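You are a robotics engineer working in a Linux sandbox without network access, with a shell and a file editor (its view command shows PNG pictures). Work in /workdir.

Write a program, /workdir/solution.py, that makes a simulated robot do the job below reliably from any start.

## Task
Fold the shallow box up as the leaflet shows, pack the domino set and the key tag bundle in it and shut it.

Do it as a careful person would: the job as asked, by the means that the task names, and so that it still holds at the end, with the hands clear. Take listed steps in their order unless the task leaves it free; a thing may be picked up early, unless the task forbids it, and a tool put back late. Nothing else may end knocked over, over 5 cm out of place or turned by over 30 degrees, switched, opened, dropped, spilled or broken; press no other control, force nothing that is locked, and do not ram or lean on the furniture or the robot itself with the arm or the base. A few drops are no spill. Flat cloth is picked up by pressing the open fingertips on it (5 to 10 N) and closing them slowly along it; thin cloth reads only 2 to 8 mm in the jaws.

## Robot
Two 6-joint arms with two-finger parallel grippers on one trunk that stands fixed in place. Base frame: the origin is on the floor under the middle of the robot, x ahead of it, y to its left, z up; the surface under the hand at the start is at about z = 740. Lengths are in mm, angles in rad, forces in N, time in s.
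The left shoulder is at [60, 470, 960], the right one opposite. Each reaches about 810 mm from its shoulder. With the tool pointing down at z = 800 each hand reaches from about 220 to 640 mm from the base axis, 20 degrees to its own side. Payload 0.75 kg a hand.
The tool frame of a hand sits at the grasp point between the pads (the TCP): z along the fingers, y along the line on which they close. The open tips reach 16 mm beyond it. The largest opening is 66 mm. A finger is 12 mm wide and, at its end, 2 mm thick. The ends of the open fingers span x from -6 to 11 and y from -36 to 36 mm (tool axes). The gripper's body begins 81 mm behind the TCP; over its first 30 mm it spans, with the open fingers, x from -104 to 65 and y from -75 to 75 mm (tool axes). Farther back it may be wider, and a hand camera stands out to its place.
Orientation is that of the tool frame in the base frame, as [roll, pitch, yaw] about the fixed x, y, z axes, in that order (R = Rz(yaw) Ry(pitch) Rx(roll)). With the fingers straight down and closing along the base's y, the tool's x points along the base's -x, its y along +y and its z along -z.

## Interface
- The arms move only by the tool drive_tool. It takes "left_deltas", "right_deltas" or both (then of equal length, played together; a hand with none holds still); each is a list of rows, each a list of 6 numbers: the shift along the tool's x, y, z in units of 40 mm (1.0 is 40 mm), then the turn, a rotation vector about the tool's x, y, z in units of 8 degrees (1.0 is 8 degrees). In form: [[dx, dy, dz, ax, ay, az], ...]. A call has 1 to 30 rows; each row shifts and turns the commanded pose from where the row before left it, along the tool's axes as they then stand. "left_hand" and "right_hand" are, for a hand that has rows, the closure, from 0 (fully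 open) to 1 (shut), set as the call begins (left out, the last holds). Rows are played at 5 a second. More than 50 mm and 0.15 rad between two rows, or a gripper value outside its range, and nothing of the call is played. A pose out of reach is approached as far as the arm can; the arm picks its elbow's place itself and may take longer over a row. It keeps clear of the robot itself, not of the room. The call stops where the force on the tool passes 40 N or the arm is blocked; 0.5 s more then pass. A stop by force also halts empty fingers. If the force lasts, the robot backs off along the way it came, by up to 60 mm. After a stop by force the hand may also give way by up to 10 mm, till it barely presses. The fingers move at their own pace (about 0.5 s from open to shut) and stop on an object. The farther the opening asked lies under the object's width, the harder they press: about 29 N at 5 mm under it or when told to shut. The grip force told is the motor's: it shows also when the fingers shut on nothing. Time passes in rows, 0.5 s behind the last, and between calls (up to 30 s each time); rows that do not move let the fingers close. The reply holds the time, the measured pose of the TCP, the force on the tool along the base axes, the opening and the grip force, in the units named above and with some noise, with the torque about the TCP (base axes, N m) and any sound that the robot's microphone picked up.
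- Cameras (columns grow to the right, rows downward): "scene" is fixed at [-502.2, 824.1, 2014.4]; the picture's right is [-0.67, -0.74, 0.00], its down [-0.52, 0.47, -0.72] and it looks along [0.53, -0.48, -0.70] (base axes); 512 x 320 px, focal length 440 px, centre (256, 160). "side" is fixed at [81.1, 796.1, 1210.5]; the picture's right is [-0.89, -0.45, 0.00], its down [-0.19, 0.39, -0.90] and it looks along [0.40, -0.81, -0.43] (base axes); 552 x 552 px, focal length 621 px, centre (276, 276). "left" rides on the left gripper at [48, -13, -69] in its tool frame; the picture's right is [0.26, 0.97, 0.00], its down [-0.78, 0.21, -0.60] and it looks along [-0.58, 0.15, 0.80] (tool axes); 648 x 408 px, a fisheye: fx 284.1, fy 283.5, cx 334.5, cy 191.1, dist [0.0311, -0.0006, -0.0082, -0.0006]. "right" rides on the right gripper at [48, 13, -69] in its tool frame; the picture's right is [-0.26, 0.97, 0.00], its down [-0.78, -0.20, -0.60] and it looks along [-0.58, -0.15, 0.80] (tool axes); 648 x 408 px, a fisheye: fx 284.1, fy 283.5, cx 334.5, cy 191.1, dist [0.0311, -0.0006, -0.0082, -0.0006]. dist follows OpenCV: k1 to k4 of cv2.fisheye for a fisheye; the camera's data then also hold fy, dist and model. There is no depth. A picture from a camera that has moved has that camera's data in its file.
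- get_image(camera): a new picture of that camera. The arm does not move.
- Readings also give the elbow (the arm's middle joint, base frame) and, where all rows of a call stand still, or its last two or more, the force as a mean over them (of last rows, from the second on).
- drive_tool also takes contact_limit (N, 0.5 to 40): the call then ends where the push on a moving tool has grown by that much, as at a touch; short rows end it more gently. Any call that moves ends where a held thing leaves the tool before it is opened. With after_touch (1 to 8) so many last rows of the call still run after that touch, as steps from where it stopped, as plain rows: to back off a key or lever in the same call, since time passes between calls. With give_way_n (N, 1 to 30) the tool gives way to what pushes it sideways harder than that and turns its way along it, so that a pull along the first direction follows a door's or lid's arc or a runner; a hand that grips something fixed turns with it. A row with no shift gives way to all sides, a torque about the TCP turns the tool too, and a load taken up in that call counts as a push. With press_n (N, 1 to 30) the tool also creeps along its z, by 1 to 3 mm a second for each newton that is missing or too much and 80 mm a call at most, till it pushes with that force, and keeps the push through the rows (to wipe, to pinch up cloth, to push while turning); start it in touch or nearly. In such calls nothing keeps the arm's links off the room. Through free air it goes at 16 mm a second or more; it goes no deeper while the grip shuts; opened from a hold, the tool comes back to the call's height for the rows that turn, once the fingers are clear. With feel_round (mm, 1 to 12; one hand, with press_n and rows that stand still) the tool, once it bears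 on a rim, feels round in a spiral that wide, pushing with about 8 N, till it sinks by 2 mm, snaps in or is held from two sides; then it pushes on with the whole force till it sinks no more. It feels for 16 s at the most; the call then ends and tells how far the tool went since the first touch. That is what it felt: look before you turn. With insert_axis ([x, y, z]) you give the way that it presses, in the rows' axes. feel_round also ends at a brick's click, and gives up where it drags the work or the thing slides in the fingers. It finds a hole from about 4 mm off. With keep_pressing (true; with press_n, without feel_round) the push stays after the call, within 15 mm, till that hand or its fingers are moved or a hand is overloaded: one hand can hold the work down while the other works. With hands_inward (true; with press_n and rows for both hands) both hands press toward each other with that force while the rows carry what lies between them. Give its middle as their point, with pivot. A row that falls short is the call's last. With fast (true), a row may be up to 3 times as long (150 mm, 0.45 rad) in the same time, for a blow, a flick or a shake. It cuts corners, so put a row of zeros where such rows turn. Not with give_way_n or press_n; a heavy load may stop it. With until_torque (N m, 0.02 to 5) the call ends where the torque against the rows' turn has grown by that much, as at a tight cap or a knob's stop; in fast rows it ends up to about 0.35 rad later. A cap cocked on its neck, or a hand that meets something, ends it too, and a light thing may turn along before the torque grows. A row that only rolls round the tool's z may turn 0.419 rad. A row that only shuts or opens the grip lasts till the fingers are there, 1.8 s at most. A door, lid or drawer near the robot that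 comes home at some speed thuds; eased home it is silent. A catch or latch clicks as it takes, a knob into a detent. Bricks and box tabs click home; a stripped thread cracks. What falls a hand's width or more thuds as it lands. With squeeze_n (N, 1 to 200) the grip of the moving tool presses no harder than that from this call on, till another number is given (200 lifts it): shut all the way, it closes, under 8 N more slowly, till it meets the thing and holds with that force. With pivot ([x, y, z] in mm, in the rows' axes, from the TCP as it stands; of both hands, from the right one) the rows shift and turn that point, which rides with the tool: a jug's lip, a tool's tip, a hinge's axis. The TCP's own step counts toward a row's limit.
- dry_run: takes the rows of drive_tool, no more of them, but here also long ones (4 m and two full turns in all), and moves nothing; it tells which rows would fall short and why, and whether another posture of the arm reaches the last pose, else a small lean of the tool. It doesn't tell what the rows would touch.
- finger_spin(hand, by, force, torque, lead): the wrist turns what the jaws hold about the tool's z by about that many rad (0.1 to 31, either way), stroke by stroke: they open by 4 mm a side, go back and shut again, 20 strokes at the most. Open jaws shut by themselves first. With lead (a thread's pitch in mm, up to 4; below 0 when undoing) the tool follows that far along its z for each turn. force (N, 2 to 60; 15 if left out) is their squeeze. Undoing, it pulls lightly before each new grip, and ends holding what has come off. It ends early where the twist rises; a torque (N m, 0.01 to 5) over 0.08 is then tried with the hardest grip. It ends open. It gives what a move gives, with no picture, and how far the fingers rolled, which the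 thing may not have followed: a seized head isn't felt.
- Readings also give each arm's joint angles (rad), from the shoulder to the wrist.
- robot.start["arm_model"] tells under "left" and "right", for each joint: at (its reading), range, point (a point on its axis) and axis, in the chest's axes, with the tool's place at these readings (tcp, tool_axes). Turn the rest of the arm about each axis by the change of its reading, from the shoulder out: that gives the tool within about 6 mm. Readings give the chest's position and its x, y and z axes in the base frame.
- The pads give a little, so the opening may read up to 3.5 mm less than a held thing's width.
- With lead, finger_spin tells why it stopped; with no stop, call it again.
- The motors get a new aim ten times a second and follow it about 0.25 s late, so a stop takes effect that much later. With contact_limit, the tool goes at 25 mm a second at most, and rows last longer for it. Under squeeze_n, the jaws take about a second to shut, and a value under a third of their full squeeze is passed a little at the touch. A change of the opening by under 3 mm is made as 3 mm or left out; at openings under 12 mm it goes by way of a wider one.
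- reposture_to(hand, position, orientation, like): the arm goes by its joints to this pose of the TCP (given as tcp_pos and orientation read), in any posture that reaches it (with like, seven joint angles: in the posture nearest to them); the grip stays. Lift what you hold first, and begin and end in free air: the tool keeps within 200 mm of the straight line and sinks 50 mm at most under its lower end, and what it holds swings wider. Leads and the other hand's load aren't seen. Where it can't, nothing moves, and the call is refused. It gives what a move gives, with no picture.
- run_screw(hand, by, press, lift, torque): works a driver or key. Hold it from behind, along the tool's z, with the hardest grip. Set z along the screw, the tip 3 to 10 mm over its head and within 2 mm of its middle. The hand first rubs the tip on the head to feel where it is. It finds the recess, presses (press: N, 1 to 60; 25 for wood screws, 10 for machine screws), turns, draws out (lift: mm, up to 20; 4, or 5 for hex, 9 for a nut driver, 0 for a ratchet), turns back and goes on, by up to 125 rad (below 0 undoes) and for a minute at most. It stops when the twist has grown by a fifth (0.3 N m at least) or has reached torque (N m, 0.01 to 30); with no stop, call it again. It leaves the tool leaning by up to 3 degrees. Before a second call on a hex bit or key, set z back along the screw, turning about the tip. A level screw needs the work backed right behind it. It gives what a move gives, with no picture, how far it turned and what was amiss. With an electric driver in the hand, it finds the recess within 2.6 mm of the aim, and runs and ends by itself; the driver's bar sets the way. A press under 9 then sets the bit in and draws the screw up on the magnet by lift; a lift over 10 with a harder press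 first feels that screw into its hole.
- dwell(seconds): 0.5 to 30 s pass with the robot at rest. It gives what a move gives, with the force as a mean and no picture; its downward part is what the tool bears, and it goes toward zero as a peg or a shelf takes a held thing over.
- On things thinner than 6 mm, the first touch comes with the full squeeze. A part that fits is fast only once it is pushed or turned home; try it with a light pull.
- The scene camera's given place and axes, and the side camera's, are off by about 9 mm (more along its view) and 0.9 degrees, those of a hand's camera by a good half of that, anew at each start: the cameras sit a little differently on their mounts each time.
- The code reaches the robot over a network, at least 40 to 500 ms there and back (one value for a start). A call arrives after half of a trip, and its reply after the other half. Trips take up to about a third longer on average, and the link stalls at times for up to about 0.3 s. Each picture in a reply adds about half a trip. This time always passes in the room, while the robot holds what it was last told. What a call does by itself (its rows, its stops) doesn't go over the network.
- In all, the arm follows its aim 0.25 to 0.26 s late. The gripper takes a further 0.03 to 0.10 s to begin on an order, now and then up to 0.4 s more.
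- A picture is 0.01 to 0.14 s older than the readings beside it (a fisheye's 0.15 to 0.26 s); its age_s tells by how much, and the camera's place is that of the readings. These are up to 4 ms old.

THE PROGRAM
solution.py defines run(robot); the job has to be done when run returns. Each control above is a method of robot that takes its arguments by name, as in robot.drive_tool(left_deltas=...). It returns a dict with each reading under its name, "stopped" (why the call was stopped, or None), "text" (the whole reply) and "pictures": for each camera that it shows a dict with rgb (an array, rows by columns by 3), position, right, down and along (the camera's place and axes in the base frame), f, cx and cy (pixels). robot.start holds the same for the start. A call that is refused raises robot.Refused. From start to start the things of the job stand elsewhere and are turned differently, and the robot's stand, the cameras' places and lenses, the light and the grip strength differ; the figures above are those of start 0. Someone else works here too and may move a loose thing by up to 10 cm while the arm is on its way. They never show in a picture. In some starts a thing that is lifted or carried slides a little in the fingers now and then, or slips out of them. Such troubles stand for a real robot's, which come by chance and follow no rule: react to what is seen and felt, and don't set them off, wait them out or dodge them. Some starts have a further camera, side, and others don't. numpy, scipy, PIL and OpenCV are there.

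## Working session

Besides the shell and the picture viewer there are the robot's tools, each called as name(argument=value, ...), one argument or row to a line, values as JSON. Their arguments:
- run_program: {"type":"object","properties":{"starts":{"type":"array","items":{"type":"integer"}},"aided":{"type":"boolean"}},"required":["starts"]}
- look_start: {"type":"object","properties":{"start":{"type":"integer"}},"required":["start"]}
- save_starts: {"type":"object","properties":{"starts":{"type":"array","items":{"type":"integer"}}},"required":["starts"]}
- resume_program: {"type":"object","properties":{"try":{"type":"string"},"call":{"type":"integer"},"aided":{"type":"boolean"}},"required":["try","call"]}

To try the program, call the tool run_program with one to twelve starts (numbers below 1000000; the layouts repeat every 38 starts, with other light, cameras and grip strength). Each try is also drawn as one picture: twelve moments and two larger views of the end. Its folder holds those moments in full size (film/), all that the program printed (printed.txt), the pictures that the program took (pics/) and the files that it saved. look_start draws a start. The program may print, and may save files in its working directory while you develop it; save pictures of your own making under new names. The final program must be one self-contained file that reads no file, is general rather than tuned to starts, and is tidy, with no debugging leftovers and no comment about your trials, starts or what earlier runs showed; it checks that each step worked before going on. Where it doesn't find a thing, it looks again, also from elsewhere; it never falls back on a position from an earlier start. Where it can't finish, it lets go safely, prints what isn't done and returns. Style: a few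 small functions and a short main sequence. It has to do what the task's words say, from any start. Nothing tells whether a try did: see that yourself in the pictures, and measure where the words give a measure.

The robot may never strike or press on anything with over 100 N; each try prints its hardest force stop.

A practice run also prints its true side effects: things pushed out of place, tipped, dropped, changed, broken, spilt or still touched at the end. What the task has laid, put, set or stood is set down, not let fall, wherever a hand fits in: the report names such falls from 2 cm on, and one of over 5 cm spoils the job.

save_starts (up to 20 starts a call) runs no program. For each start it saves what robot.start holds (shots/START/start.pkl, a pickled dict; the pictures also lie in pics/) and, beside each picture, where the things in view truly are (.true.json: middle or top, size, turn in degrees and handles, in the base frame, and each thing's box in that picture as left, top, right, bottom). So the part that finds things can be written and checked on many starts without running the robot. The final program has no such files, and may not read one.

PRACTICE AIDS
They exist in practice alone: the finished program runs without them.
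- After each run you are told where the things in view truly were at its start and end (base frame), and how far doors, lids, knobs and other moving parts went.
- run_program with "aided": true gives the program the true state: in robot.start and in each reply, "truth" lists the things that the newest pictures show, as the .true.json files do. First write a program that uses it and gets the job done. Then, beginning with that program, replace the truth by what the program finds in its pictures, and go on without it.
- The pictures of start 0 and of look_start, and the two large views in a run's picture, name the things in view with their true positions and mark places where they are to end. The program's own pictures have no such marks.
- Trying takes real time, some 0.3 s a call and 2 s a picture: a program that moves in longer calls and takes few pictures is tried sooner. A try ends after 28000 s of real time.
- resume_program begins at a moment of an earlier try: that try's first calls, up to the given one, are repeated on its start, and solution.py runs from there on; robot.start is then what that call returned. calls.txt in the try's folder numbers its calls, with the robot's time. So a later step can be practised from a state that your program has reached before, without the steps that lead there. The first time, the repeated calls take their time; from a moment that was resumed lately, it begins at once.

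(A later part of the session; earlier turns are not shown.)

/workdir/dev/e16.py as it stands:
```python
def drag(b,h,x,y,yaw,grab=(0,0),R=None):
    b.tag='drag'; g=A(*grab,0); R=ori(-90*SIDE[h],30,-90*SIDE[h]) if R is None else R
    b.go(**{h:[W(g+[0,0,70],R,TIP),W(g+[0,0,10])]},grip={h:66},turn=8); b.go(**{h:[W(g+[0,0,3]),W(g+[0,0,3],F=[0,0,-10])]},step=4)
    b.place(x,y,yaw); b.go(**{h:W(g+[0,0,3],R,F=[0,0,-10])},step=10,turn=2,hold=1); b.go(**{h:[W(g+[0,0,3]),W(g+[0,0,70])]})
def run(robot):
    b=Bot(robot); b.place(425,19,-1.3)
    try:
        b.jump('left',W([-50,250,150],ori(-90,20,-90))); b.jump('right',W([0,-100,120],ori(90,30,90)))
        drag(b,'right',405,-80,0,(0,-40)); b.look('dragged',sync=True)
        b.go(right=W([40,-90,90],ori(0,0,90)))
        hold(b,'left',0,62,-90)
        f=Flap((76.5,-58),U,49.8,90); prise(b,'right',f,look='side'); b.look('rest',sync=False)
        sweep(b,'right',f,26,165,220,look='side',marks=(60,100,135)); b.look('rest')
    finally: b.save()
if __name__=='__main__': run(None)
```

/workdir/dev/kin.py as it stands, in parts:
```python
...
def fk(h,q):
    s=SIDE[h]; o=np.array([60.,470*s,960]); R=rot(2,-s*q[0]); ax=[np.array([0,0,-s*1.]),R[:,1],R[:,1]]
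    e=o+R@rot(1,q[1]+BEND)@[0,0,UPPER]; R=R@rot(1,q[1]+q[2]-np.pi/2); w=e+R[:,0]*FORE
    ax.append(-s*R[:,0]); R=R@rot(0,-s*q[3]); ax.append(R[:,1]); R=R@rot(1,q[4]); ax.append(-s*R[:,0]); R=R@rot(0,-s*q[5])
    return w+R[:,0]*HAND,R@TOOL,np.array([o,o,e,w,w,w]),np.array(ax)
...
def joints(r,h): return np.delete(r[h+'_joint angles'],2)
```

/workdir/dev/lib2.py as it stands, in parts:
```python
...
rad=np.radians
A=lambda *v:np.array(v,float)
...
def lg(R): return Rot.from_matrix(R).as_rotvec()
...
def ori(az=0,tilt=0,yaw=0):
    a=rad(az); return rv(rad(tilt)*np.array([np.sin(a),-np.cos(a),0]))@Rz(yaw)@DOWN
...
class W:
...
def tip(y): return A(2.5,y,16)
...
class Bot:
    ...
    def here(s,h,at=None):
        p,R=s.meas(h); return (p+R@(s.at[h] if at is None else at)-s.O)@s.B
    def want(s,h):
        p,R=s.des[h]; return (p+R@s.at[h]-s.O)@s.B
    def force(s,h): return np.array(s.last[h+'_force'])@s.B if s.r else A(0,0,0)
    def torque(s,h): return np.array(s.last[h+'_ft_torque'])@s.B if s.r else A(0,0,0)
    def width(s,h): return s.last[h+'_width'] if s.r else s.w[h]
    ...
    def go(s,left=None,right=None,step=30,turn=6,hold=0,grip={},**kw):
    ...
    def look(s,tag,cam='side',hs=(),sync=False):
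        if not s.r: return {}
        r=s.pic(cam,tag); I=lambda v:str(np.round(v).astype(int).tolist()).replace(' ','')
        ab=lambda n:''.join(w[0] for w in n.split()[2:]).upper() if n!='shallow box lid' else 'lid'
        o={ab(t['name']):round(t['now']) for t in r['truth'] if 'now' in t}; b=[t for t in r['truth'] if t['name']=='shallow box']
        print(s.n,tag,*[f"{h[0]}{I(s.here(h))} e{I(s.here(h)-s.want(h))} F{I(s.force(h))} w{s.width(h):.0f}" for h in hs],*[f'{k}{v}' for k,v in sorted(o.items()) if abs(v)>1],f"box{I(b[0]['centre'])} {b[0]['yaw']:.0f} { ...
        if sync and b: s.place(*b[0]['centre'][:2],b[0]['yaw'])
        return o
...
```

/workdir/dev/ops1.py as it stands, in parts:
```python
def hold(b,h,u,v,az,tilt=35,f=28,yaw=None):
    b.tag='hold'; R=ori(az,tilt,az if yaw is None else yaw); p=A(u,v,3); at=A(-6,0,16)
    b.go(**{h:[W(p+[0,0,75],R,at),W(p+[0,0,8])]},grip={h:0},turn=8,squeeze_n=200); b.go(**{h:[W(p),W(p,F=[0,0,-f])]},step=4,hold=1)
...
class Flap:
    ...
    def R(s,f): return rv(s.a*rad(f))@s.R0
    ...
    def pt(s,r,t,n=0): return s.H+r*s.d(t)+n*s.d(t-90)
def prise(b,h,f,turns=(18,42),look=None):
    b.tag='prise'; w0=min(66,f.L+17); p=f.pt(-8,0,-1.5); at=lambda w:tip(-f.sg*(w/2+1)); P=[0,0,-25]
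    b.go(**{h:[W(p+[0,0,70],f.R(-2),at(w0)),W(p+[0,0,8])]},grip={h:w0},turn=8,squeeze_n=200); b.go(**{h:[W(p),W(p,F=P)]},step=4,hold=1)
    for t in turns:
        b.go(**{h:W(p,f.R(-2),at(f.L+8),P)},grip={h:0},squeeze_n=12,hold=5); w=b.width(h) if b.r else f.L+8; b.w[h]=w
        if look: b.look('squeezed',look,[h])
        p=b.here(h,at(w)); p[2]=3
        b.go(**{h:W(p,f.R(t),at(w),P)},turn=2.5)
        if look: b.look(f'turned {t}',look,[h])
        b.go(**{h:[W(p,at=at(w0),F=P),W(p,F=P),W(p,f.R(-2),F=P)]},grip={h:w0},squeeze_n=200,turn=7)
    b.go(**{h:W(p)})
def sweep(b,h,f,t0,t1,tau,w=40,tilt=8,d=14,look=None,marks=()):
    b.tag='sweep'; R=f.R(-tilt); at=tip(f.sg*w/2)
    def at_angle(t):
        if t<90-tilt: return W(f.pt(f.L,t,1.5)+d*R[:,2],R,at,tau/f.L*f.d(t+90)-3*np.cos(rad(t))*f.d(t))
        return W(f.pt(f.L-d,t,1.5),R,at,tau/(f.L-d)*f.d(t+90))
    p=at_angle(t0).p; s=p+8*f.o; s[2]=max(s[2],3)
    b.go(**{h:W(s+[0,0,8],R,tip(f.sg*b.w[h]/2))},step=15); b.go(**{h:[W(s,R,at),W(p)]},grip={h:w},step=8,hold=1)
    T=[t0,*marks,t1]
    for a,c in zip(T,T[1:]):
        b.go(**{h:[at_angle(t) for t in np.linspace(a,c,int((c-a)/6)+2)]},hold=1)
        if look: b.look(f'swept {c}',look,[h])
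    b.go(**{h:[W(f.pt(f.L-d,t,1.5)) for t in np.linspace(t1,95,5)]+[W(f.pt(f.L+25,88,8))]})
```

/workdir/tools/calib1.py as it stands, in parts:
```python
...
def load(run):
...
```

```bash
cd /workdir && python - <<'E'
import re
s=open('dev/ops1.py').read()
s=s.replace("p=A(u,v,3); at=A(-6,0,16)","p=A(u,v,3); at=A(-4 if R[2,0]>0 else 8,0,16)")
open('dev/ops1.py','w').write(s)
E
for opt in "hold(b,'left',0,62,-90,yaw=90)" "hold(b,'left',0,62,-90,30,yaw=90)" "hold(b,'left',0,62,-90,45)" "hold(b,'left',-10,62,-60,40)" "hold(b,'left',-10,62,-60,30,yaw=120)"; do echo $opt; sed "s/hold(b,'left',0,62,-90)/$opt/" dev/e16.py | cat dev/kin.py dev/lib2.py dev/ops1.py - > /tmp/t.py; python /tmp/t.py 2>&1 | tail -7; done
```

```text
hold(b,'left',0,62,-90,yaw=90)
  File "/tmp/t.py", line 147, in hold
    b.go(**{h:[W(p+[0,0,75],R,at),W(p+[0,0,8])]},grip={h:0},turn=8,squeeze_n=200); b.go(**{h:[W(p),W(p,F=[0,0,-f])]},step=4,hold=1)
    ~~~~^^^^^^^^^^^^^^^^^^^^^^^^^^^^^^^^^^^^^^^^^^^^^^^^^^^^^^^^^^^^^^^^^^^^^^^^^
  File "/tmp/t.py", line 108, in go
    assert q1 is not None and (q1>QLO).all() and (q1<QHI).all() and abs(q1-q).max()<.6,(s.tag,h,x.round(),R[:,2].round(2),q.round(2),q1)
           ^^^^^^^^^^^^^^^^^^^^^^^^^^^^^^^^^^^^^^^^^^^^^^^^^^^^^^^^^^^^^^^^^^^^^^^^^^^
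AssertionError: ('hold', 'left', array([395, 92, 847]), array([0.12, -0.49, -0.86]), array([0.7, 0.38, 1.83, 0.56, 0.57, -3.04]), array([0.715052, 0.405773, 1.79968, 0.58066, 0.566405, 3.09931]))
hold(b,'left',0,62,-90,30,yaw=90)
  File "/tmp/t.py", line 147, in hold
    b.go(**{h:[W(p+[0,0,75],R,at),W(p+[0,0,8])]},grip={h:0},turn=8,squeeze_n=200); b.go(**{h:[W(p),W(p,F=[0,0,-f])]},step=4,hold=1)
    ~~~~^^^^^^^^^^^^^^^^^^^^^^^^^^^^^^^^^^^^^^^^^^^^^^^^^^^^^^^^^^^^^^^^^^^^^^^^^
  File "/tmp/t.py", line 108, in go
    assert q1 is not None and (q1>QLO).all() and (q1<QHI).all() and abs(q1-q).max()<.6,(s.tag,h,x.round(),R[:,2].round(2),q.round(2),q1)
           ^^^^^^^^^^^^^^^^^^^^^^^^^^^^^^^^^^^^^^^^^^^^^^^^^^^^^^^^^^^^^^^^^^^^^^^^^^^
AssertionError: ('hold', 'left', array([395, 92, 847]), array([0.08, -0.44, -0.89]), array([0.7, 0.4, 1.76, 0.47, 0.67, -2.96]), array([0.720597, 0.430154, 1.7314, 0.477157, 0.660569, -3.08604]))
hold(b,'left',0,62,-90,45)
! sweep {'r joint': (0.1, array([0.6, 1.1, 0.7, 0.1, 1.4, -1]))}
! sweep {'r joint': (0.14, array([0.6, 1.1, 0.8, 0.1, 1.4, -1]))}
! sweep {'hands': (12.0, 'd405-d405')}
! sweep {'hands': (8.0, 'd405-d405')}
! sweep {'hands': (11.0, 'd405-d405')}
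hold(b,'left',-10,62,-60,40)
! hold {'l wrist': (0.1, '')}
! hold {'l wrist': (0.09, '')}
! sweep {'r joint': (0.1, array([0.6, 1.1, 0.7, 0.1, 1.4, -1]))}
! sweep {'r joint': (0.14, array([0.6, 1.1, 0.8, 0.1, 1.4, -1]))}
! sweep {'hands': (15.0, 'd405-d405')}
! sweep {'hands': (9.0, 'd405-d405')}
! sweep {'hands': (10.0, 'd405-d405')}
hold(b,'left',-10,62,-60,30,yaw=120)
  File "/tmp/t.py", line 147, in hold
    b.go(**{h:[W(p+[0,0,75],R,at),W(p+[0,0,8])]},grip={h:0},turn=8,squeeze_n=200); b.go(**{h:[W(p),W(p,F=[0,0,-f])]},step=4,hold=1)
    ~~~~^^^^^^^^^^^^^^^^^^^^^^^^^^^^^^^^^^^^^^^^^^^^^^^^^^^^^^^^^^^^^^^^^^^^^^^^^
  File "/tmp/t.py", line 108, in go
    assert q1 is not None and (q1>QLO).all() and (q1<QHI).all() and abs(q1-q).max()<.6,(s.tag,h,x.round(),R[:,2].round(2),q.round(2),q1)
           ^^^^^^^^^^^^^^^^^^^^^^^^^^^^^^^^^^^^^^^^^^^^^^^^^^^^^^^^^^^^^^^^^^^^^^^^^^^
AssertionError: ('hold', 'left', array([394, -3, 822]), array([0.25, -0.41, -0.87]), array([0.93, 0.58, 1.55, 0.07, 0.53, -3.04]), array([0.940227, 0.618556, 1.50323, 0.0830598, 0.51626, 3.11369]))
```

```bash
cd /workdir && for opt in "hold(b,'left',0,62,-90,yaw=0)" "hold(b,'left',-10,62,-90,40,yaw=0)" "hold(b,'left',-10,62,-90,35,yaw=-180)" "hold(b,'left',-10,62,-70,30,yaw=20)" "hold(b,'left',-10,62,-90,30,yaw=45)"; do echo $opt; sed "s/hold(b,'left',0,62,-90)/$opt/" dev/e16.py | cat dev/kin.py dev/lib2.py dev/ops1.py - > /tmp/t.py; python /tmp/t.py 2>&1 | tail -5|cut -c1-200; done
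```

```text
hold(b,'left',0,62,-90,yaw=0)
! sweep {'r joint': (0.1, array([0.6, 1.1, 0.7, 0.1, 1.4, -1]))}
! sweep {'r joint': (0.14, array([0.6, 1.1, 0.8, 0.1, 1.4, -1]))}
! sweep {'hands': (14.0, 'rail-d405')}
! sweep {'hands': (5.0, 'rail-d405')}
! sweep {'hands': (5.0, 'rail-d405')}
hold(b,'left',-10,62,-90,40,yaw=0)
! sweep {'r joint': (0.1, array([0.6, 1.1, 0.7, 0.1, 1.4, -1]))}
! sweep {'r joint': (0.14, array([0.6, 1.1, 0.8, 0.1, 1.4, -1]))}
hold(b,'left',-10,62,-90,35,yaw=-180)
! hold {'l joint': (0.07, array([0.8, 0.8, 1.4, 0.8, 0.5, -3]))}
! prise {'hands': (5.0, 'rail-d405')}
! prise {'hands': (5.0, 'rail-d405')}
! sweep {'r joint': (0.1, array([0.6, 1.1, 0.7, 0.1, 1.4, -1]))}
! sweep {'r joint': (0.14, array([0.6, 1.1, 0.8, 0.1, 1.4, -1]))}
hold(b,'left',-10,62,-70,30,yaw=20)
! prise {'hands': (1.0, 'rail-d405')}
! sweep {'r joint': (0.1, array([0.6, 1.1, 0.7, 0.1, 1.4, -1]))}
! sweep {'r joint': (0.14, array([0.6, 1.1, 0.8, 0.1, 1.4, -1]))}
! sweep {'hands': (4.0, 'rail-d405')}
! sweep {'hands': (4.0, 'rail-d405')}
hold(b,'left',-10,62,-90,30,yaw=45)
! sweep {'r joint': (0.1, array([0.6, 1.1, 0.7, 0.1, 1.4, -1]))}
! sweep {'r joint': (0.14, array([0.6, 1.1, 0.8, 0.1, 1.4, -1]))}
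! sweep {'hands': (12.0, 'rail-d405')}
! sweep {'hands': (4.0, 'rail-d405')}
! sweep {'hands': (4.0, 'rail-d405')}
```

```bash
cd /workdir && sed -i "s/hold(b,'left',0,62,-90)/hold(b,'left',-10,62,-90,40,yaw=0)/; s/405,-80,0/400,-85,0/" dev/e16.py && sed -i "s/at=A(-4 if R\[2,0\]>0 else 8,0,16)/at=A(2.5-6*np.clip(R[2,0]*5,-1,1),0,16)/" dev/ops1.py && cat dev/kin.py dev/lib2.py dev/ops1.py dev/e16.py > solution.py && python solution.py
```

```text
! sweep {'r joint': (0.14, array([0.6, 1.1, 0.8, 0.1, 1.4, -1]))}
```

run_program(
  starts=[0],
  aided=true,
)

```text
start 0: the program ran to its end; ended at 56 s after 36 calls; force stops 0; side effects: flat box is still touched; picture: runs/027_start0/film.png
truly, at the start (base frame, mm): shallow box middle [425.0, 19.0, 741.0], turned -1.0 degrees; domino set middle [440.0, -317.0, 753.0], turned -164.0 degrees; shallow box inside top [425.0, 21.0, 743.0], turned -1.0 degrees; key tag bundle middle [505.0, 373.0, 752.0], turned 163.0 degrees; shallow box left front ear middle [321.0, -86.0, 741.0], turned to -0.0 degrees (shut 90.0, open 0.0); shallow box front wall middle [423.0, -87.0, 741.0], turned to -0.0 degrees (shut 90.0, open 0.0); shallow box wall top middle [422.0, -116.0, 741.0], turned to -0.0 degrees (shut 90.0, open 0.0); shallow box inner wall middle [421.0, -144.0, 741.0], turned to 0.0 degrees (shut 90.0, open 0.0); shallow box left side middle [323.0, 22.0, 741.0], turned to -0.0 degrees (shut 90.0, open 0.0); shallow box right front ear middle [524.0, -90.0, 741.0], turned to -0.0 degrees (shut 90.0, open 0.0); shallow box left back ear middle [326.0, 128.0, 741.0], turned to 0.0 degrees (shut 90.0, open 0.0); shallow box right side middle [527.0, 17.0, 741.0], turned to -0.0 degrees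 (shut 90.0, open 0.0); shallow box back wall middle [427.0, 126.0, 741.0], turned to -0.0 degrees (shut 90.0, open 0.0); shallow box left lid wing middle [339.0, 233.0, 741.0], turned to 0.0 degrees (shut 90.0, open 0.0); shallow box lid middle [430.0, 228.0, 741.0], turned to 0.0 degrees (shut 90.0, open 0.0); shallow box right back ear middle [529.0, 123.0, 741.0], turned to 0.0 degrees (shut 90.0, open 0.0)
truly, at the end (base frame, mm): shallow box middle [400.0, -72.0, 741.0], turned -2.0 degrees; domino set middle [440.0, -317.0, 753.0], turned -164.0 degrees; shallow box inside top [400.0, -70.0, 743.0], turned -2.0 degrees; key tag bundle middle [505.0, 373.0, 752.0], turned 163.0 degrees; shallow box back wall middle [404.0, 35.0, 742.0], turned to 0.0 degrees (shut 90.0, open 0.0); shallow box left back ear middle [302.0, 38.0, 742.0], turned to 0.0 degrees (shut 90.0, open 0.0); shallow box right front ear middle [498.0, -182.0, 742.0], turned to 0.0 degrees (shut 90.0, open 0.0); shallow box right side middle [502.0, -75.0, 742.0], turned to 0.1 degrees (shut 90.0, open 0.0); shallow box left side middle [298.0, -68.0, 742.0], turned to 0.0 degrees (shut 90.0, open 0.0); shallow box right back ear middle [505.0, 31.0, 742.0], turned to 0.0 degrees (shut 90.0, open 0.0); shallow box front wall middle [396.0, -178.0, 742.0], turned to 0.1 degrees (shut 90.0, open 0.0); shallow box wall top middle [395.0, -207.0, 742.0], turned to -0.0 degrees (shut 90.0, open 0.0); shallow box lid middle [407.0, 137.0, 742.0], turned to -0.0 degrees (shut 90.0, open 0.0); shallow box inner wall middle [394.0, -235.0, 742.0], turned to -0.0 degrees (shut 90.0, open 0.0); shallow box left lid wing middle [316.0, 143.0, 742.0], turned to 0.0 degrees (shut 90.0, open 0.0); shallow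 box right lid wing middle [498.0, 137.0, 742.0], turned to 0.0 degrees (shut 90.0, open 0.0)
truly, parts that move: shallow box left front ear turns from 90 (shut) to 0 (open) degrees: -0 at the start, -0 to -0 on the way, 0 at the end; shallow box front wall turns from 90 (shut) to 0 (open) degrees: -0 at the start, -0 to 0.1 on the way, 0.1 at the end; shallow box wall top turns from 90 (shut) to 0 (open) degrees: -0 at the start, -0 to -0 on the way, -0 at the end; shallow box inner wall turns from 90 (shut) to 0 (open) degrees: 0 at the start, 0 to 0 on the way, -0 at the end; shallow box left side turns from 90 (shut) to 0 (open) degrees: -0 at the start, -0 to -0 on the way, 0 at the end; shallow box right front ear turns from 90 (shut) to 0 (open) degrees: -0 at the start, -0 to -0 on the way, 0 at the end; shallow box left back ear turns from 90 (shut) to 0 (open) degrees: 0 at the start, 0 to 0 on the way, 0 at the end; shallow box right side turns from 90 (shut) to 0 (open) degrees: -0 at the start, -0 to 0.4 on the way, 0.1 at the end
7 dragged box[400,-73,742] -2 0
14 squeezed r[69,-60,3] e[1,-2,0] F[-3,-2,19] w59 box[400,-72,741] -2 0
16 turned 18 r[59,-61,1] e[-9,-1,-2] F[-6,-4,18] w38 box[400,-72,741] -2 0
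19 squeezed r[69,-61,3] e[1,-1,0] F[4,3,15] w59 box[400,-72,741] -2 0
21 turned 42 r[51,-66,-15] e[-17,-6,-18] F[1,1,4] w0 box[400,-72,741] -2 0
24 rest box[400,-72,741] -2 0
28 swept 60 r[84,-41,28] e[-17,17,-2] F[4,4,-1] w40 box[400,-72,741] -2 0
30 swept 100 r[49,-37,32] e[-23,21,-5] F[3,3,-2] w40 box[400,-72,741] -2 0
32 swept 135 r[35,-46,21] e[-18,12,-7] F[3,3,-1] w40 box[400,-72,741] -2 0
34 swept 165 r[34,-56,5] e[-8,2,-7] F[-2,0,1] w40 box[400,-72,741] -2 0
36 rest box[400,-72,741] -2 0
```

```bash
cd /workdir && cat > tools/tips.py <<'E'
import sys,pickle,glob
exec(open('/workdir/dev/kin.py').read()); exec(open('/workdir/dev/lib2.py').read())
d=sorted(glob.glob(f'/workdir/runs/{sys.argv[1]}*'))[-1]; L=pickle.load(open(d+'/log.pkl','rb')); h=sys.argv[2]; a,c=int(sys.argv[3]),int(sys.argv[4])
dq=Bot(None).dq
for l in L:
    if l and a<=l['n']<=c and 'pic' not in l:
        r=l['r']; p,R=fk(h,joints(r,h)+dq[h])[:2]; w=r[h+'_width']; T=lambda y:((p+R@tip(y)-l['O'])@l['B']).round(1); Rd=l['des'][h][1]
        print(l['n'],round(r['t'],1),T(w/2+1),T(-w/2-1),'err',np.degrees(lg(R@Rd.T)@l['B']).round(1),'F',(np.array(r[h+'_force'])@l['B']).round(),'T',(np.array(r[h+'_ft_torque'])@l['B']).round(2),w,r[h+'_grip_force'])
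E
python tools/tips.py 026 right 8 27; echo; python tools/tips.py 027 right 11 21
```

```text
8 14.8 [69.5 -55.2 14.1] [137.2 -55.1 8.6] err [0.3 -0.3 0.1] F [0 1 0] T [-0 0.08 0.07] 65.9 0.0
9 16.5 [69.1 -56.5 5.9] [135.4 -56.1 0.8] err [-0.7 -0.6 0.4] F [-4 -3 29] T [-0.06 -0.77 -0.11] 64.5 0.0
10 17.7 [68.6 -56.9 5.2] [135.8 -57 0.7] err [-0.6 -0.2 -0] F [-1 1 16] T [-0.04 -0.41 -0.08] 65.4 0.1
11 19.0 [68.1 -57.4 3.1] [135.6 -57.5 -0.2] err [-0.6 -0.1 -0] F [1 -1 16] T [-0.02 -0.44 -0.09] 65.5 0.1
12 20.2 [67.7 -57.1 3] [135.5 -57 0.3] err [-0.4 0.3 0.1] F [2 1 16] T [-0.01 0.63 0] 65.9 0.0
13 21.5 [68.2 -57.2 3.7] [136 -57.2 1.9] err [0.1 0.5 -0] F [3 1 17] T [-0.04 0.64 0.04] 65.9 0.0
14 22.7 [67.7 -57.5 2.8] [135.6 -57.6 2.2] err [-0.1 0.5 -0.1] F [1 1 18] T [-0.04 0.68 0.06] 65.9 0.1
15 24.0 [68.1 -57.8 3] [136 -57.8 4] err [-0.1 0.2 -0] F [3 0 17] T [-0.07 0.68 0.07] 65.9 0.1
16 25.2 [67.9 -56.9 3.7] [135.8 -56.9 0.8] err [-0.2 0.4 -0] F [-2 -2 24] T [0.03 0.74 0.03] 65.9 0.0
18 27.5 [69.3 -56.7 3.8] [130.1 -56.7 0.8] err [-0.3 0.8 0.1] F [-1 -2 32] T [0.02 0.93 0.04] 58.8 10.5
20 29.1 [68.4 -56.6 3.2] [128.6 -56.5 8] err [-0.1 0.4 0.1] F [2 2 16] T [-0.01 0.68 -0.11] 58.4 10.0
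22 30.8 [69.2 -57.9 3.4] [128 -57.8 15.4] err [0.1 0.5 0.1] F [3 2 17] T [-0.08 0.73 0.01] 58.0 9.8
24 32.6 [69.3 -57.6 3.8] [125.1 -57.6 23.3] err [0.4 0.7 0.2] F [2 0 18] T [-0.15 0.6 0.1] 57.1 10.3
26 35.7 [75.3 -57.8 3.1] [93.1 -58.1 11.8] err [0.1 2.2 -0.9] F [-3 -2 13] T [-0.07 0.11 -0.09] 17.8 0.1

11 21.8 [70.7 -58.8 13.7] [138.6 -58.9 11.6] err [0.2 -0.2 -0] F [-0 0 0] T [-0 0.07 -0.01] 65.9 0.1
12 23.2 [68.8 -60.3 3.7] [136.6 -60 1.4] err [-0.6 -0.1 0.2] F [-3 -1 30] T [0.01 1.18 -0.05] 65.9 0.3
13 25.1 [68.5 -60 3.5] [129.3 -59.2 1.8] err [-0.7 -0.4 0.7] F [-3 -2 19] T [0.1 0.56 -0.01] 58.9 11.4
15 27.8 [69 -60.9 3.6] [107.8 -60.7 14.9] err [-0.3 1.6 0.2] F [-6 -4 18] T [-0.12 0.38 0.05] 38.4 0.9
17 29.7 [68.4 -60.4 2.9] [136.2 -60 1.1] err [-0.7 -0.5 0.3] F [-3 -2 24] T [0.03 0.76 -0.05] 65.9 0.1
18 31.6 [68.4 -60.5 3.2] [129.3 -60.1 1.6] err [-0.4 -0.4 0.4] F [4 3 15] T [-0.03 0.48 -0.03] 58.9 11.0
20 36.1 [74.5 -67.2 3.3] [76 -67.3 4.5] err [0 3.4 -2.1] F [1 1 4] T [0.06 0.03 0.04] 0.0 22.6
```

```bash
cd /workdir && python - <<'E'
s=open('dev/ops1.py').read()
a=s.index('def prise'); c=s.index('def sweep')
s=s[:a]+'''def prise(b,h,f,turns=(18,42),look=None):
    b.tag='prise'; w0=min(66,f.L+17); p=f.pt(-8,0,-1.5); at=lambda w:tip(-f.sg*(w/2+1)); P=[0,0,-27]; t0=-.8
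    b.go(**{h:[W(p+[0,0,70],f.R(2),at(w0)),W(p+[0,0,8])]},grip={h:w0},turn=8,squeeze_n=200); b.go(**{h:[W(p),W(p,f.R(t0),F=P)]},step=4,hold=1)
    for i in range(8 if b.r else 0):
        cop=-1000*b.torque(h)@f.a/b.force(h)[2]; print(round(t0,1),round(cop),b.force(h).round(),b.here(h,at(w0)).round(1),b.here(h,tip(f.sg*(w0/2+1))).round(1))
        if cop<15: break
        t0-=.6; b.go(**{h:W(p,f.R(t0),F=P)})
    for t in turns:
        b.go(**{h:W(p,f.R(t0),at(f.L+9),P)},grip={h:0},squeeze_n=14,hold=5); w=b.width(h) if b.r else f.L+8; b.w[h]=w
        if look: b.look('squeezed',look,[h])
        p=b.here(h,at(w)); p[2]=3
        b.go(**{h:W(p,f.R(t),at(w),P)},turn=2.5)
        if look: b.look(f'turned {t}',look,[h])
        t0=0; b.go(**{h:[W(p,at=at(w0),F=P),W(p,F=P),W(p,f.R(t0),F=P)]},grip={h:w0},squeeze_n=200,turn=7)
    b.go(**{h:W(p)})
'''+s[c:]
open('dev/ops1.py','w').write(s)
E
cat dev/kin.py dev/lib2.py dev/ops1.py dev/e16.py > solution.py && python solution.py
```

```text
! sweep {'r joint': (0.14, array([0.6, 1.1, 0.8, 0.1, 1.4, -1]))}
```

run_program(
  starts=[0],
  aided=true,
)

```text
start 0: the program ran to its end; ended at 59 s after 41 calls; force stops 0; side effects: flat box is still touched; picture: runs/028_start0/film.png
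truly, at the start (base frame, mm): shallow box middle [425.0, 19.0, 741.0], turned -1.0 degrees; domino set middle [440.0, -317.0, 753.0], turned -164.0 degrees; shallow box inside top [425.0, 21.0, 743.0], turned -1.0 degrees; key tag bundle middle [505.0, 373.0, 752.0], turned 163.0 degrees; shallow box left front ear middle [321.0, -86.0, 741.0], turned to -0.0 degrees (shut 90.0, open 0.0); shallow box front wall middle [423.0, -87.0, 741.0], turned to -0.0 degrees (shut 90.0, open 0.0); shallow box wall top middle [422.0, -116.0, 741.0], turned to -0.0 degrees (shut 90.0, open 0.0); shallow box inner wall middle [421.0, -144.0, 741.0], turned to 0.0 degrees (shut 90.0, open 0.0); shallow box left side middle [323.0, 22.0, 741.0], turned to -0.0 degrees (shut 90.0, open 0.0); shallow box right front ear middle [524.0, -90.0, 741.0], turned to -0.0 degrees (shut 90.0, open 0.0); shallow box left back ear middle [326.0, 128.0, 741.0], turned to 0.0 degrees (shut 90.0, open 0.0); shallow box right side middle [527.0, 17.0, 741.0], turned to -0.0 degrees (shut 90.0, open 0.0); shallow box back wall middle [427.0, 126.0, 741.0], turned to -0.0 degrees (shut 90.0, open 0.0); shallow box left lid wing middle [339.0, 233.0, 741.0], turned to 0.0 degrees (shut 90.0, open 0.0); shallow box lid middle [430.0, 228.0, 741.0], turned to 0.0 degrees (shut 90.0, open 0.0); shallow box right back ear middle [529.0, 123.0, 741.0], turned to 0.0 degrees (shut 90.0, open 0.0)
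truly, at the end (base frame, mm): shallow box middle [397.0, -72.0, 741.0], turned -4.0 degrees; domino set middle [440.0, -317.0, 753.0], turned -164.0 degrees; shallow box inside top [397.0, -70.0, 743.0], turned -4.0 degrees; key tag bundle middle [505.0, 373.0, 752.0], turned 163.0 degrees; shallow box back wall middle [404.0, 35.0, 742.0], turned to 0.1 degrees (shut 90.0, open 0.0); shallow box right front ear middle [475.0, -184.0, 765.0], turned to -7.2 degrees (shut 90.0, open 0.0); shallow box right side middle [478.0, -77.0, 766.0], turned to 78.8 degrees (shut 90.0, open 0.0); shallow box left back ear middle [302.0, 40.0, 742.0], turned to 0.0 degrees (shut 90.0, open 0.0); shallow box right back ear middle [488.0, 29.0, 765.0], turned to -7.2 degrees (shut 90.0, open 0.0); shallow box left side middle [295.0, -66.0, 742.0], turned to 0.1 degrees (shut 90.0, open 0.0); shallow box front wall middle [390.0, -178.0, 742.0], turned to 0.3 degrees (shut 90.0, open 0.0); shallow box lid middle [410.0, 136.0, 742.0], turned to -0.1 degrees (shut 90.0, open 0.0); shallow box wall top middle [389.0, -207.0, 742.0], turned to -0.0 degrees (shut 90.0, open 0.0); shallow box inner wall middle [387.0, -235.0, 742.0], turned to -0.0 degrees (shut 90.0, open 0.0); shallow box left lid wing middle [319.0, 145.0, 742.0], turned to 0.0 degrees (shut 90.0, open 0.0); shallow box right lid wing middle [501.0, 134.0, 742.0], turned to 0.0 degrees (shut 90.0, open 0.0)
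truly, parts that move: shallow box left front ear turns from 90 (shut) to 0 (open) degrees: -0 at the start, -0 to 0.1 on the way, 0.1 at the end; shallow box front wall turns from 90 (shut) to 0 (open) degrees: -0 at the start, -0 to 0.6 on the way, 0.3 at the end; shallow box wall top turns from 90 (shut) to 0 (open) degrees: -0 at the start, -0 to -0 on the way, -0 at the end; shallow box inner wall turns from 90 (shut) to 0 (open) degrees: 0 at the start, 0 to 0 on the way, -0 at the end; shallow box left side turns from 90 (shut) to 0 (open) degrees: -0 at the start, -0 to 0.1 on the way, 0.1 at the end; shallow box right front ear turns from 90 (shut) to 0 (open) degrees: -0 at the start, -19.7 to -0 on the way, -7.2 at the end; shallow box left back ear turns from 90 (shut) to 0 (open) degrees: 0 at the start, 0 to 0 on the way, 0 at the end; shallow box right side turns from 90 (shut) to 0 (open) degrees: -0 at the start, -0 to 143.9 on the way, 78.8 at the end
7 dragged box[401,-72,742] -2 0
-0.8 33 [-4 -3 26] [69.3 -60.6 3.2] [137.3 -60.1 2.4]
-1.4 32 [-4 -4 26] [68.6 -60 2.9] [136.6 -59.3 1.6]
-2.0 32 [-5 -3 26] [69.8 -60.7 3.1] [137.7 -59.9 1.3]
-2.6 31 [-5 -3 26] [69.3 -60 3.5] [137.2 -59.2 1]
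-3.2 28 [-5 -4 26] [69.1 -59.8 3.3] [137 -58.9 0.1]
-3.8 -29 [-8 -4 26] [69.4 -59.4 3.4] [137.3 -58.7 0]
19 squeezed r[70,-60,4] e[2,-2,1] F[2,2,19] w54 box[401,-72,741] -2 0
21 turned 18 r[70,-61,1] e[-3,-1,-2] F[0,0,14] w38 RS4 box[399,-72,741] -3 0
24 squeezed r[71,-62,3] e[-2,-2,0] F[0,0,19] w48 RS4 box[398,-72,741] -3 0
26 turned 42 r[74,-62,3] e[-2,0,0] F[9,6,17] w46 RS44 box[398,-72,741] -3 0
29 rest RS17 box[398,-72,741] -3 0
33 swept 60 r[105,-58,34] e[4,0,4] F[9,2,0] w41 RS52 box[398,-72,741] -3 0
35 swept 100 r[65,-52,37] e[-7,6,0] F[7,0,2] w40 RS105 box[397,-72,741] -3 0
37 swept 135 r[48,-52,28] e[-5,6,0] F[8,4,0] w41 RS135 box[397,-72,741] -3 0
39 swept 165 r[45,-52,24] e[2,6,12] F[0,0,19] w40 RBE-20 RFE-20 RS144 box[397,-72,741] -4 0
41 rest RBE-7 RFE-7 RS79 box[397,-72,741] -4 0
```

```bash
cd /workdir
python - <<'E'
s=open('dev/ops1.py').read()
a=s.index('def prise'); c=s.index('def sweep')
s=s[:a]+'''def prise(b,h,f,turns=(19,42),look=None):
    b.tag='prise'; w0=min(66,f.L+17); w=f.L+9; e=f.pt(f.L,0,1.5); at=lambda w:tip(-f.sg*(w/2+1)); P=A(0,0,-27); N=-5*f.o
    b.go(**{h:[W(e+8*f.o+[0,0,70],f.R(-5),tip(f.sg*w/2)),W(e+8*f.o+[0,0,6])]},grip={h:w},turn=8,squeeze_n=200)
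    b.go(**{h:[W(e+7*f.o,F=[0,0,-3]),W(e,F=N+[0,0,-3]),W(e,F=N+[0,0,-6]),W(e,F=N+[0,0,-6])]},step=3,hold=1)
    if look: b.look('at edge',look,[h])
    p=e-(w+1)*f.o+[0,0,3]; t0=0
    b.go(**{h:[W(p,f.R(-3),at(w),N+[0,0,-8]),W(p,f.R(-1.5),F=N+[0,0,-12]),W(p,f.R(0),F=N+P)]},turn=1)
    for t in turns:
        b.go(**{h:W(p,f.R(t0),at(w),P+N)},grip={h:0},squeeze_n=14,hold=3); w=b.width(h) if b.r else w; b.w[h]=w
        if look: b.look('squeezed',look,[h])
        b.go(**{h:W(p,f.R(t),at(w),P)},turn=2.5); N=0*N
        if look: b.look(f'turned {t}',look,[h])
        b.go(**{h:[W(p,at=at(w0),F=P),W(p,F=P),W(p,f.R(t0),F=P)]},grip={h:w0},squeeze_n=200,turn=7)
    b.go(**{h:W(p)})
'''+s[c:]+'''
def ear(b,h,s,e,yaw,lean=0,look=None,side=77,gap=16):
    b.tag=f'ear{s}{e}'; R=ori(-90*e,lean,yaw); sg=np.sign(R[:,1]@U)*s; H=A(s*(76.5+48*np.cos(rad(side))),e*78.2,48)
    P=lambda a,c,w=66,z=0:W(H+[-s*a,e*c,z],R,A(2.5,-sg*w/2,-2))
    b.go(**{h:[P(-22,35,z=45),P(-22,35)]},grip={h:66},turn=8,squeeze_n=200)
    b.go(**{h:[P(10,35),P(30,22),P(39,5),P(38,-12)]},step=7)
    if look: b.look('swung',look,[h])
    b.go(**{h:[P(28,-19,32)]},grip={h:32},step=9); b.go(**{h:[P(gap+4,-22,gap)]},grip={h:gap},step=9,hold=1)
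    if look: b.look('pinched',look,[h])
    b.go(**{h:[P(38,-12),P(39,8),P(39,12,z=45)]},grip={h:66},step=20)
def lift(b,h,f,t1,tau,w=30,N=5):
    b.tag='lift'; R=f.R(-10); at=tip(f.sg*w/2); e=f.pt(f.L,0,1.5)
    b.go(**{h:[W(e+9*f.o+[0,0,70],R,at),W(e+9*f.o+[0,0,6])]},grip={h:w},turn=8,squeeze_n=200)
    b.go(**{h:[W(e+8*f.o,F=[0,0,-3]),W(e,F=-N*f.o-3*Z),W(e,F=-N*f.o-6*Z),W(e,F=-N*f.o-6*Z)]},step=3,hold=1)
    b.go(**{h:[W(f.pt(f.L,t,1.5),f.R(t*.5-10),F=tau/f.L*min(t/10,1)*f.d(t+90)-N*f.d(t)) for t in np.arange(0,t1+1,2)]})
def roll_pt(psi,r=35,wall=90):
    d=lambda t:A(0,-np.cos(rad(t)),np.sin(rad(t)))
    return A(0,-81.6,1.5)+49.9*d(wall)+6.9*d(wall+psi/2)+r*d(wall+psi)+1.5*d(wall+psi-90),d(wall+psi+90)
'''
open('dev/ops1.py','w').write(s)
s=open('dev/e16.py').read()
a=s.index("        f=Flap"); c=s.index('    finally')
s=s[:a]+'''        for s in (1,-1):
            f=Flap((76.5*s,-58),s*U,49.8,90); prise(b,'right',f,look='side'); b.look('rest',sync=False)
            sweep(b,'right',f,22,141,200,look='side'); b.go(right=W(b.want('right')+[0,0,30])); b.look('rest',sync=False)
        for s in (1,-1):
            ear(b,'right',s,-1,90,look='side'); b.look('rest')
        f=Flap((0,-81.6),-V,103.9,0); lift(b,'right',f,30,220); b.look('lifted','side',['right'])
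        b.go(right=W(f.pt(130,28))); b.look('rest')
'''+s[c:]
open('dev/e17.py','w').write(s.replace("hold(b,'left',-10,62","hold(b,'left',0,64"))
E
cat dev/kin.py dev/lib2.py dev/ops1.py dev/e17.py > solution.py && python solution.py
```

```text
! sweep {'r joint': (0.13, array([0.6, 1.1, 0.8, 0.1, 1.4, -1]))}
```

run_program(
  starts=[0],
  aided=true,
)

```text
start 0: the program ran to its end; ended at 42 s after 22 calls; force stops 1, the hardest at 40 N; side effects: flat box is still touched; picture: runs/029_start0/film.png
truly, at the start (base frame, mm): shallow box middle [425.0, 19.0, 741.0], turned -1.0 degrees; domino set middle [440.0, -317.0, 753.0], turned -164.0 degrees; shallow box inside top [425.0, 21.0, 743.0], turned -1.0 degrees; key tag bundle middle [505.0, 373.0, 752.0], turned 163.0 degrees; shallow box left front ear middle [321.0, -86.0, 741.0], turned to -0.0 degrees (shut 90.0, open 0.0); shallow box front wall middle [423.0, -87.0, 741.0], turned to -0.0 degrees (shut 90.0, open 0.0); shallow box wall top middle [422.0, -116.0, 741.0], turned to -0.0 degrees (shut 90.0, open 0.0); shallow box inner wall middle [421.0, -144.0, 741.0], turned to 0.0 degrees (shut 90.0, open 0.0); shallow box left side middle [323.0, 22.0, 741.0], turned to -0.0 degrees (shut 90.0, open 0.0); shallow box right front ear middle [524.0, -90.0, 741.0], turned to -0.0 degrees (shut 90.0, open 0.0); shallow box left back ear middle [326.0, 128.0, 741.0], turned to 0.0 degrees (shut 90.0, open 0.0); shallow box right side middle [527.0, 17.0, 741.0], turned to -0.0 degrees (shut 90.0, open 0.0); shallow box back wall middle [427.0, 126.0, 741.0], turned to -0.0 degrees (shut 90.0, open 0.0); shallow box left lid wing middle [339.0, 233.0, 741.0], turned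 to 0.0 degrees (shut 90.0, open 0.0); shallow box lid middle [430.0, 228.0, 741.0], turned to 0.0 degrees (shut 90.0, open 0.0); shallow box right back ear middle [529.0, 123.0, 741.0], turned to 0.0 degrees (shut 90.0, open 0.0)
truly, at the end (base frame, mm): shallow box middle [397.0, -72.0, 741.0], turned -3.0 degrees; domino set middle [440.0, -317.0, 753.0], turned -164.0 degrees; shallow box inside top [398.0, -70.0, 743.0], turned -3.0 degrees; key tag bundle middle [505.0, 373.0, 752.0], turned 163.0 degrees; shallow box back wall middle [404.0, 34.0, 742.0], turned to 0.0 degrees (shut 90.0, open 0.0); shallow box right front ear middle [492.0, -185.0, 745.0], turned to 0.0 degrees (shut 90.0, open 0.0); shallow box right side middle [499.0, -78.0, 745.0], turned to 7.1 degrees (shut 90.0, open 0.0); shallow box right back ear middle [505.0, 28.0, 745.0], turned to 0.0 degrees (shut 90.0, open 0.0); shallow box left back ear middle [302.0, 40.0, 742.0], turned to 0.0 degrees (shut 90.0, open 0.0); shallow box front wall middle [391.0, -179.0, 742.0], turned to 0.1 degrees (shut 90.0, open 0.0); shallow box wall top middle [389.0, -207.0, 742.0], turned to 0.0 degrees (shut 90.0, open 0.0); shallow box left side middle [296.0, -66.0, 742.0], turned to 0.1 degrees (shut 90.0, open 0.0); shallow box lid middle [410.0, 136.0, 742.0], turned to -0.0 degrees (shut 90.0, open 0.0); shallow box inner wall middle [388.0, -235.0, 742.0], turned to 0.0 degrees (shut 90.0, open 0.0); shallow box right lid wing middle [501.0, 134.0, 742.0], turned to 0.0 degrees (shut 90.0, open 0.0); shallow box left lid wing middle [319.0, 144.0, 742.0], turned to 0.0 degrees (shut 90.0, open 0.0)
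truly, parts that move: shallow box left front ear turns from 90 (shut) to 0 (open) degrees: -0 at the start, -0 to -0 on the way, 0 at the end; shallow box front wall turns from 90 (shut) to 0 (open) degrees: -0 at the start, -0 to 0.1 on the way, 0.1 at the end; shallow box wall top turns from 90 (shut) to 0 (open) degrees: -0 at the start, -0 to -0 on the way, 0 at the end; shallow box inner wall turns from 90 (shut) to 0 (open) degrees: 0 at the start, 0 to 0 on the way, 0 at the end; shallow box left side turns from 90 (shut) to 0 (open) degrees: -0 at the start, -0 to 0.1 on the way, 0.1 at the end; shallow box right front ear turns from 90 (shut) to 0 (open) degrees: -0 at the start, -0 to -0 on the way, 0 at the end; shallow box left back ear turns from 90 (shut) to 0 (open) degrees: 0 at the start, 0 to 0 on the way, 0 at the end; shallow box right side turns from 90 (shut) to 0 (open) degrees: -0 at the start, -0 to 7.1 on the way, 7.1 at the end
7 dragged box[400,-73,742] -2 0
13 at edge r[128,-58,1] e[2,0,1] F[9,-2,10] w60 box[400,-72,741] -2 0
16 squeezed r[67,-58,3] e[1,0,0] F[9,2,30] w59 RS4 box[400,-72,741] -2 0
18 turned 19 r[58,-59,-1] e[-8,-1,-4] F[-2,-1,18] w34 RS6 box[399,-72,741] -3 0
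21 squeezed r[67,-60,4] e[1,-2,1] F[4,3,17] w57 RS7 box[399,-72,741] -3 0
STOP 21 prise stopped in row 9 (left hand): the force on the tool passed its limit at 40 N (the readings
```

```bash
cd /workdir && python tools/tips.py 029 left 9 22 | cut -c1-150; python tools/tips.py 029 right 11 22; tail -3 runs/029_start0/calls.txt | cut -c1-600; python - <<'E'
import pickle
L=pickle.load(open('/workdir/runs/029_start0/log.pkl','rb')); print(L[-1]['r']['text'][:900])
E
```

```text
9 18.2 [-1.3 63.6 12.1] [-1.3 62.1 13.3] err [0.2 -0 -0.7] F [-2 1 1] T [0.01 0.01 -0.07] 0.0 22.0
10 19.9 [-0.9 63.8 1.7] [-0.9 62.2 2.9] err [0.9 -1.2 -1] F [3 -8 31] T [-0.44 0.15 0.22] 0.0 22.1
11 21.8 [-0.9 64.2 1.3] [-1 62.7 2.5] err [1.1 -1.3 -1.2] F [2 -6 30] T [-0.37 0.19 0.18] 0.0 22.4
12 24.2 [-0.6 64.1 2.3] [-0.7 62.6 3.6] err [1.1 -1.4 -1.3] F [2 -4 30] T [-0.39 0.19 0.13] 0.0 22.1
14 26.3 [-0.6 64.3 2.1] [-0.7 62.7 3.4] err [1.1 -1.5 -1.3] F [5 -8 28] T [-0.36 0.16 0.08] 0.0 22.3
15 32.5 [-0.9 64.6 1.8] [-0.9 63 3.1] err [1.2 -1.5 -1.3] F [3 -5 31] T [-0.36 0.19 0.1] 0.0 21.7
17 35.6 [-1.3 64.8 1.6] [-1.4 63.3 2.9] err [1.3 -1.5 -1.6] F [4 -6 30] T [-0.42 0.22 0.13] 0.0 22.2
19 37.5 [-1.3 64.8 1.6] [-1.4 63.3 2.9] err [1.3 -1.5 -1.6] F [2 -5 29] T [-0.38 0.22 0.06] 0.0 22.3
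20 38.9 [-1.3 64.8 1.6] [-1.4 63.3 2.9] err [1.3 -1.5 -1.6] F [2 -3 32] T [-0.35 0.18 0.1] 0.0 21.9
22 41.5 [-2.6 64.7 1.7] [-2.7 63.2 2.9] err [1.3 -1.4 -1.7] F [-0 1 3] T [-0 0.04 -0.09] 0.0 21.8
11 21.8 [76 -59.1 13.8] [136.7 -59.2 8.5] err [0.1 -0 -0.1] F [-1 -1 1] T [-0.08 0.04 0] 58.9 0.1
12 24.2 [67.6 -57.1 5.8] [129.5 -57.9 0.4] err [0.6 0 -0.7] F [9 -2 10] T [-0.22 -0.41 -0.05] 60.1 2.6
14 26.3 [67.5 -57.9 3.2] [129.1 -58.3 3.3] err [0.2 -0 -0.3] F [8 1 30] T [0.03 1.01 -0.04] 59.6 2.3
15 32.5 [67.1 -58.2 3.1] [128.5 -58.4 3.6] err [0.3 -0.5 -0.2] F [9 2 30] T [0.05 0.96 -0.12] 59.4 14.0
17 35.6 [70.7 -59.2 3.3] [104.6 -59.5 14.2] err [0.1 1.1 -0.5] F [-2 -1 18] T [-0.13 0.33 0.01] 33.6 0.1
19 37.5 [68.9 -59.6 3.5] [136.6 -59.8 4.7] err [-0.4 -1 -0.2] F [-1 -1 24] T [0.09 0.72 -0.07] 65.7 0.0
20 38.9 [68.7 -59.5 3.6] [127.3 -59.4 4.1] err [-0.1 -0.5 0.2] F [4 3 17] T [-0.02 0.53 -0.12] 56.6 13.9
22 41.5 [75.1 -61.8 6.7] [119.2 -61.8 19.9] err [0.5 25.3 0.3] F [-2 -2 1] T [0.01 -0.03 -0.03] 44.1 0.0
20 38.9 s drive_tool
21 39.0 s get_image
22 41.5 s drive_tool
t: 41.5
left_tcp_pos: [405.4, 0.7, 757.9]
left_orientation: [-2.454, -0.007, 3.133]
left_force: [0.0, 0.9, 3.2]
left_ft_torque: [0.0, 0.04, -0.09]
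left_width: 0.0
left_grip_force: 21.8
left_joint angles: [0.778, 0.852, 0.0, 1.452, 1.019, 0.571, -0.04]
left_elbow: [248.8, 284.0, 1113.1]
right_tcp_pos: [489.6, -139.1, 768.4]
right_orientation: [-2.852, 0.005, -1.644]
right_force: [-1.6, -2.2, 1.1]
right_ft_torque: [0.01, -0.03, -0.03]
right_width: 44.1
right_grip_force: 0.0
right_joint angles: [0.731, 0.784, 0.0, 1.393, -0.293, 0.78, -0.576]
right_elbow: [248.9, -300.1, 1131.0]
right joints allow a turn about the tool's z of: [3.491, -2.443]
chest position: [-0.2, 0.1, 960.1]
chest axes: [[1.0, 0.0, 0.0001], [0.0, 1.0, 0.0], [-0.0001, 0.0, 1.0]]
stops so far: 1, the hardest at 40 N
stopped in row 9 (left hand): the force on the tool passed its limit at 40 N (the readings are from after the
```

```bash
cd /workdir && python - <<'E'
s=open('dev/ops1.py').read()
s=s.replace("tilt=35,f=28","tilt=35,f=21")
a=s.index("    for t in turns:"); c=s.index('def sweep')
s=s[:a]+'''    for t in turns:
        b.go(**{h:W(p,f.R(t0),at(w),P+N)},grip={h:w-8-t/10},squeeze_n=14,hold=2); b.w[h]=w
        b.go(**{h:W(p,f.R(t),at(w),P)},turn=2.5); N=0*N; t0=-1.5
        if look: b.look(f'turned {t}',look,[h])
        b.go(**{h:[W(p,at=at(w0),F=P*.6),W(p,f.R(t0),F=P*.6)]},grip={h:w0},squeeze_n=200,turn=7)
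        if look and t<30: b.look('rest',look,[h])
    b.go(**{h:W(p)})
'''+s[c:]
s=s.replace("P=A(0,0,-27)","P=A(0,0,-23)").replace("    if look: b.look('at edge',look,[h])\n","")
open('dev/ops1.py','w').write(s)
E
cat dev/kin.py dev/lib2.py dev/ops1.py dev/e17.py > solution.py && python solution.py
```

```text
! sweep {'r joint': (0.13, array([0.6, 1.1, 0.8, 0.1, 1.4, -1]))}
```

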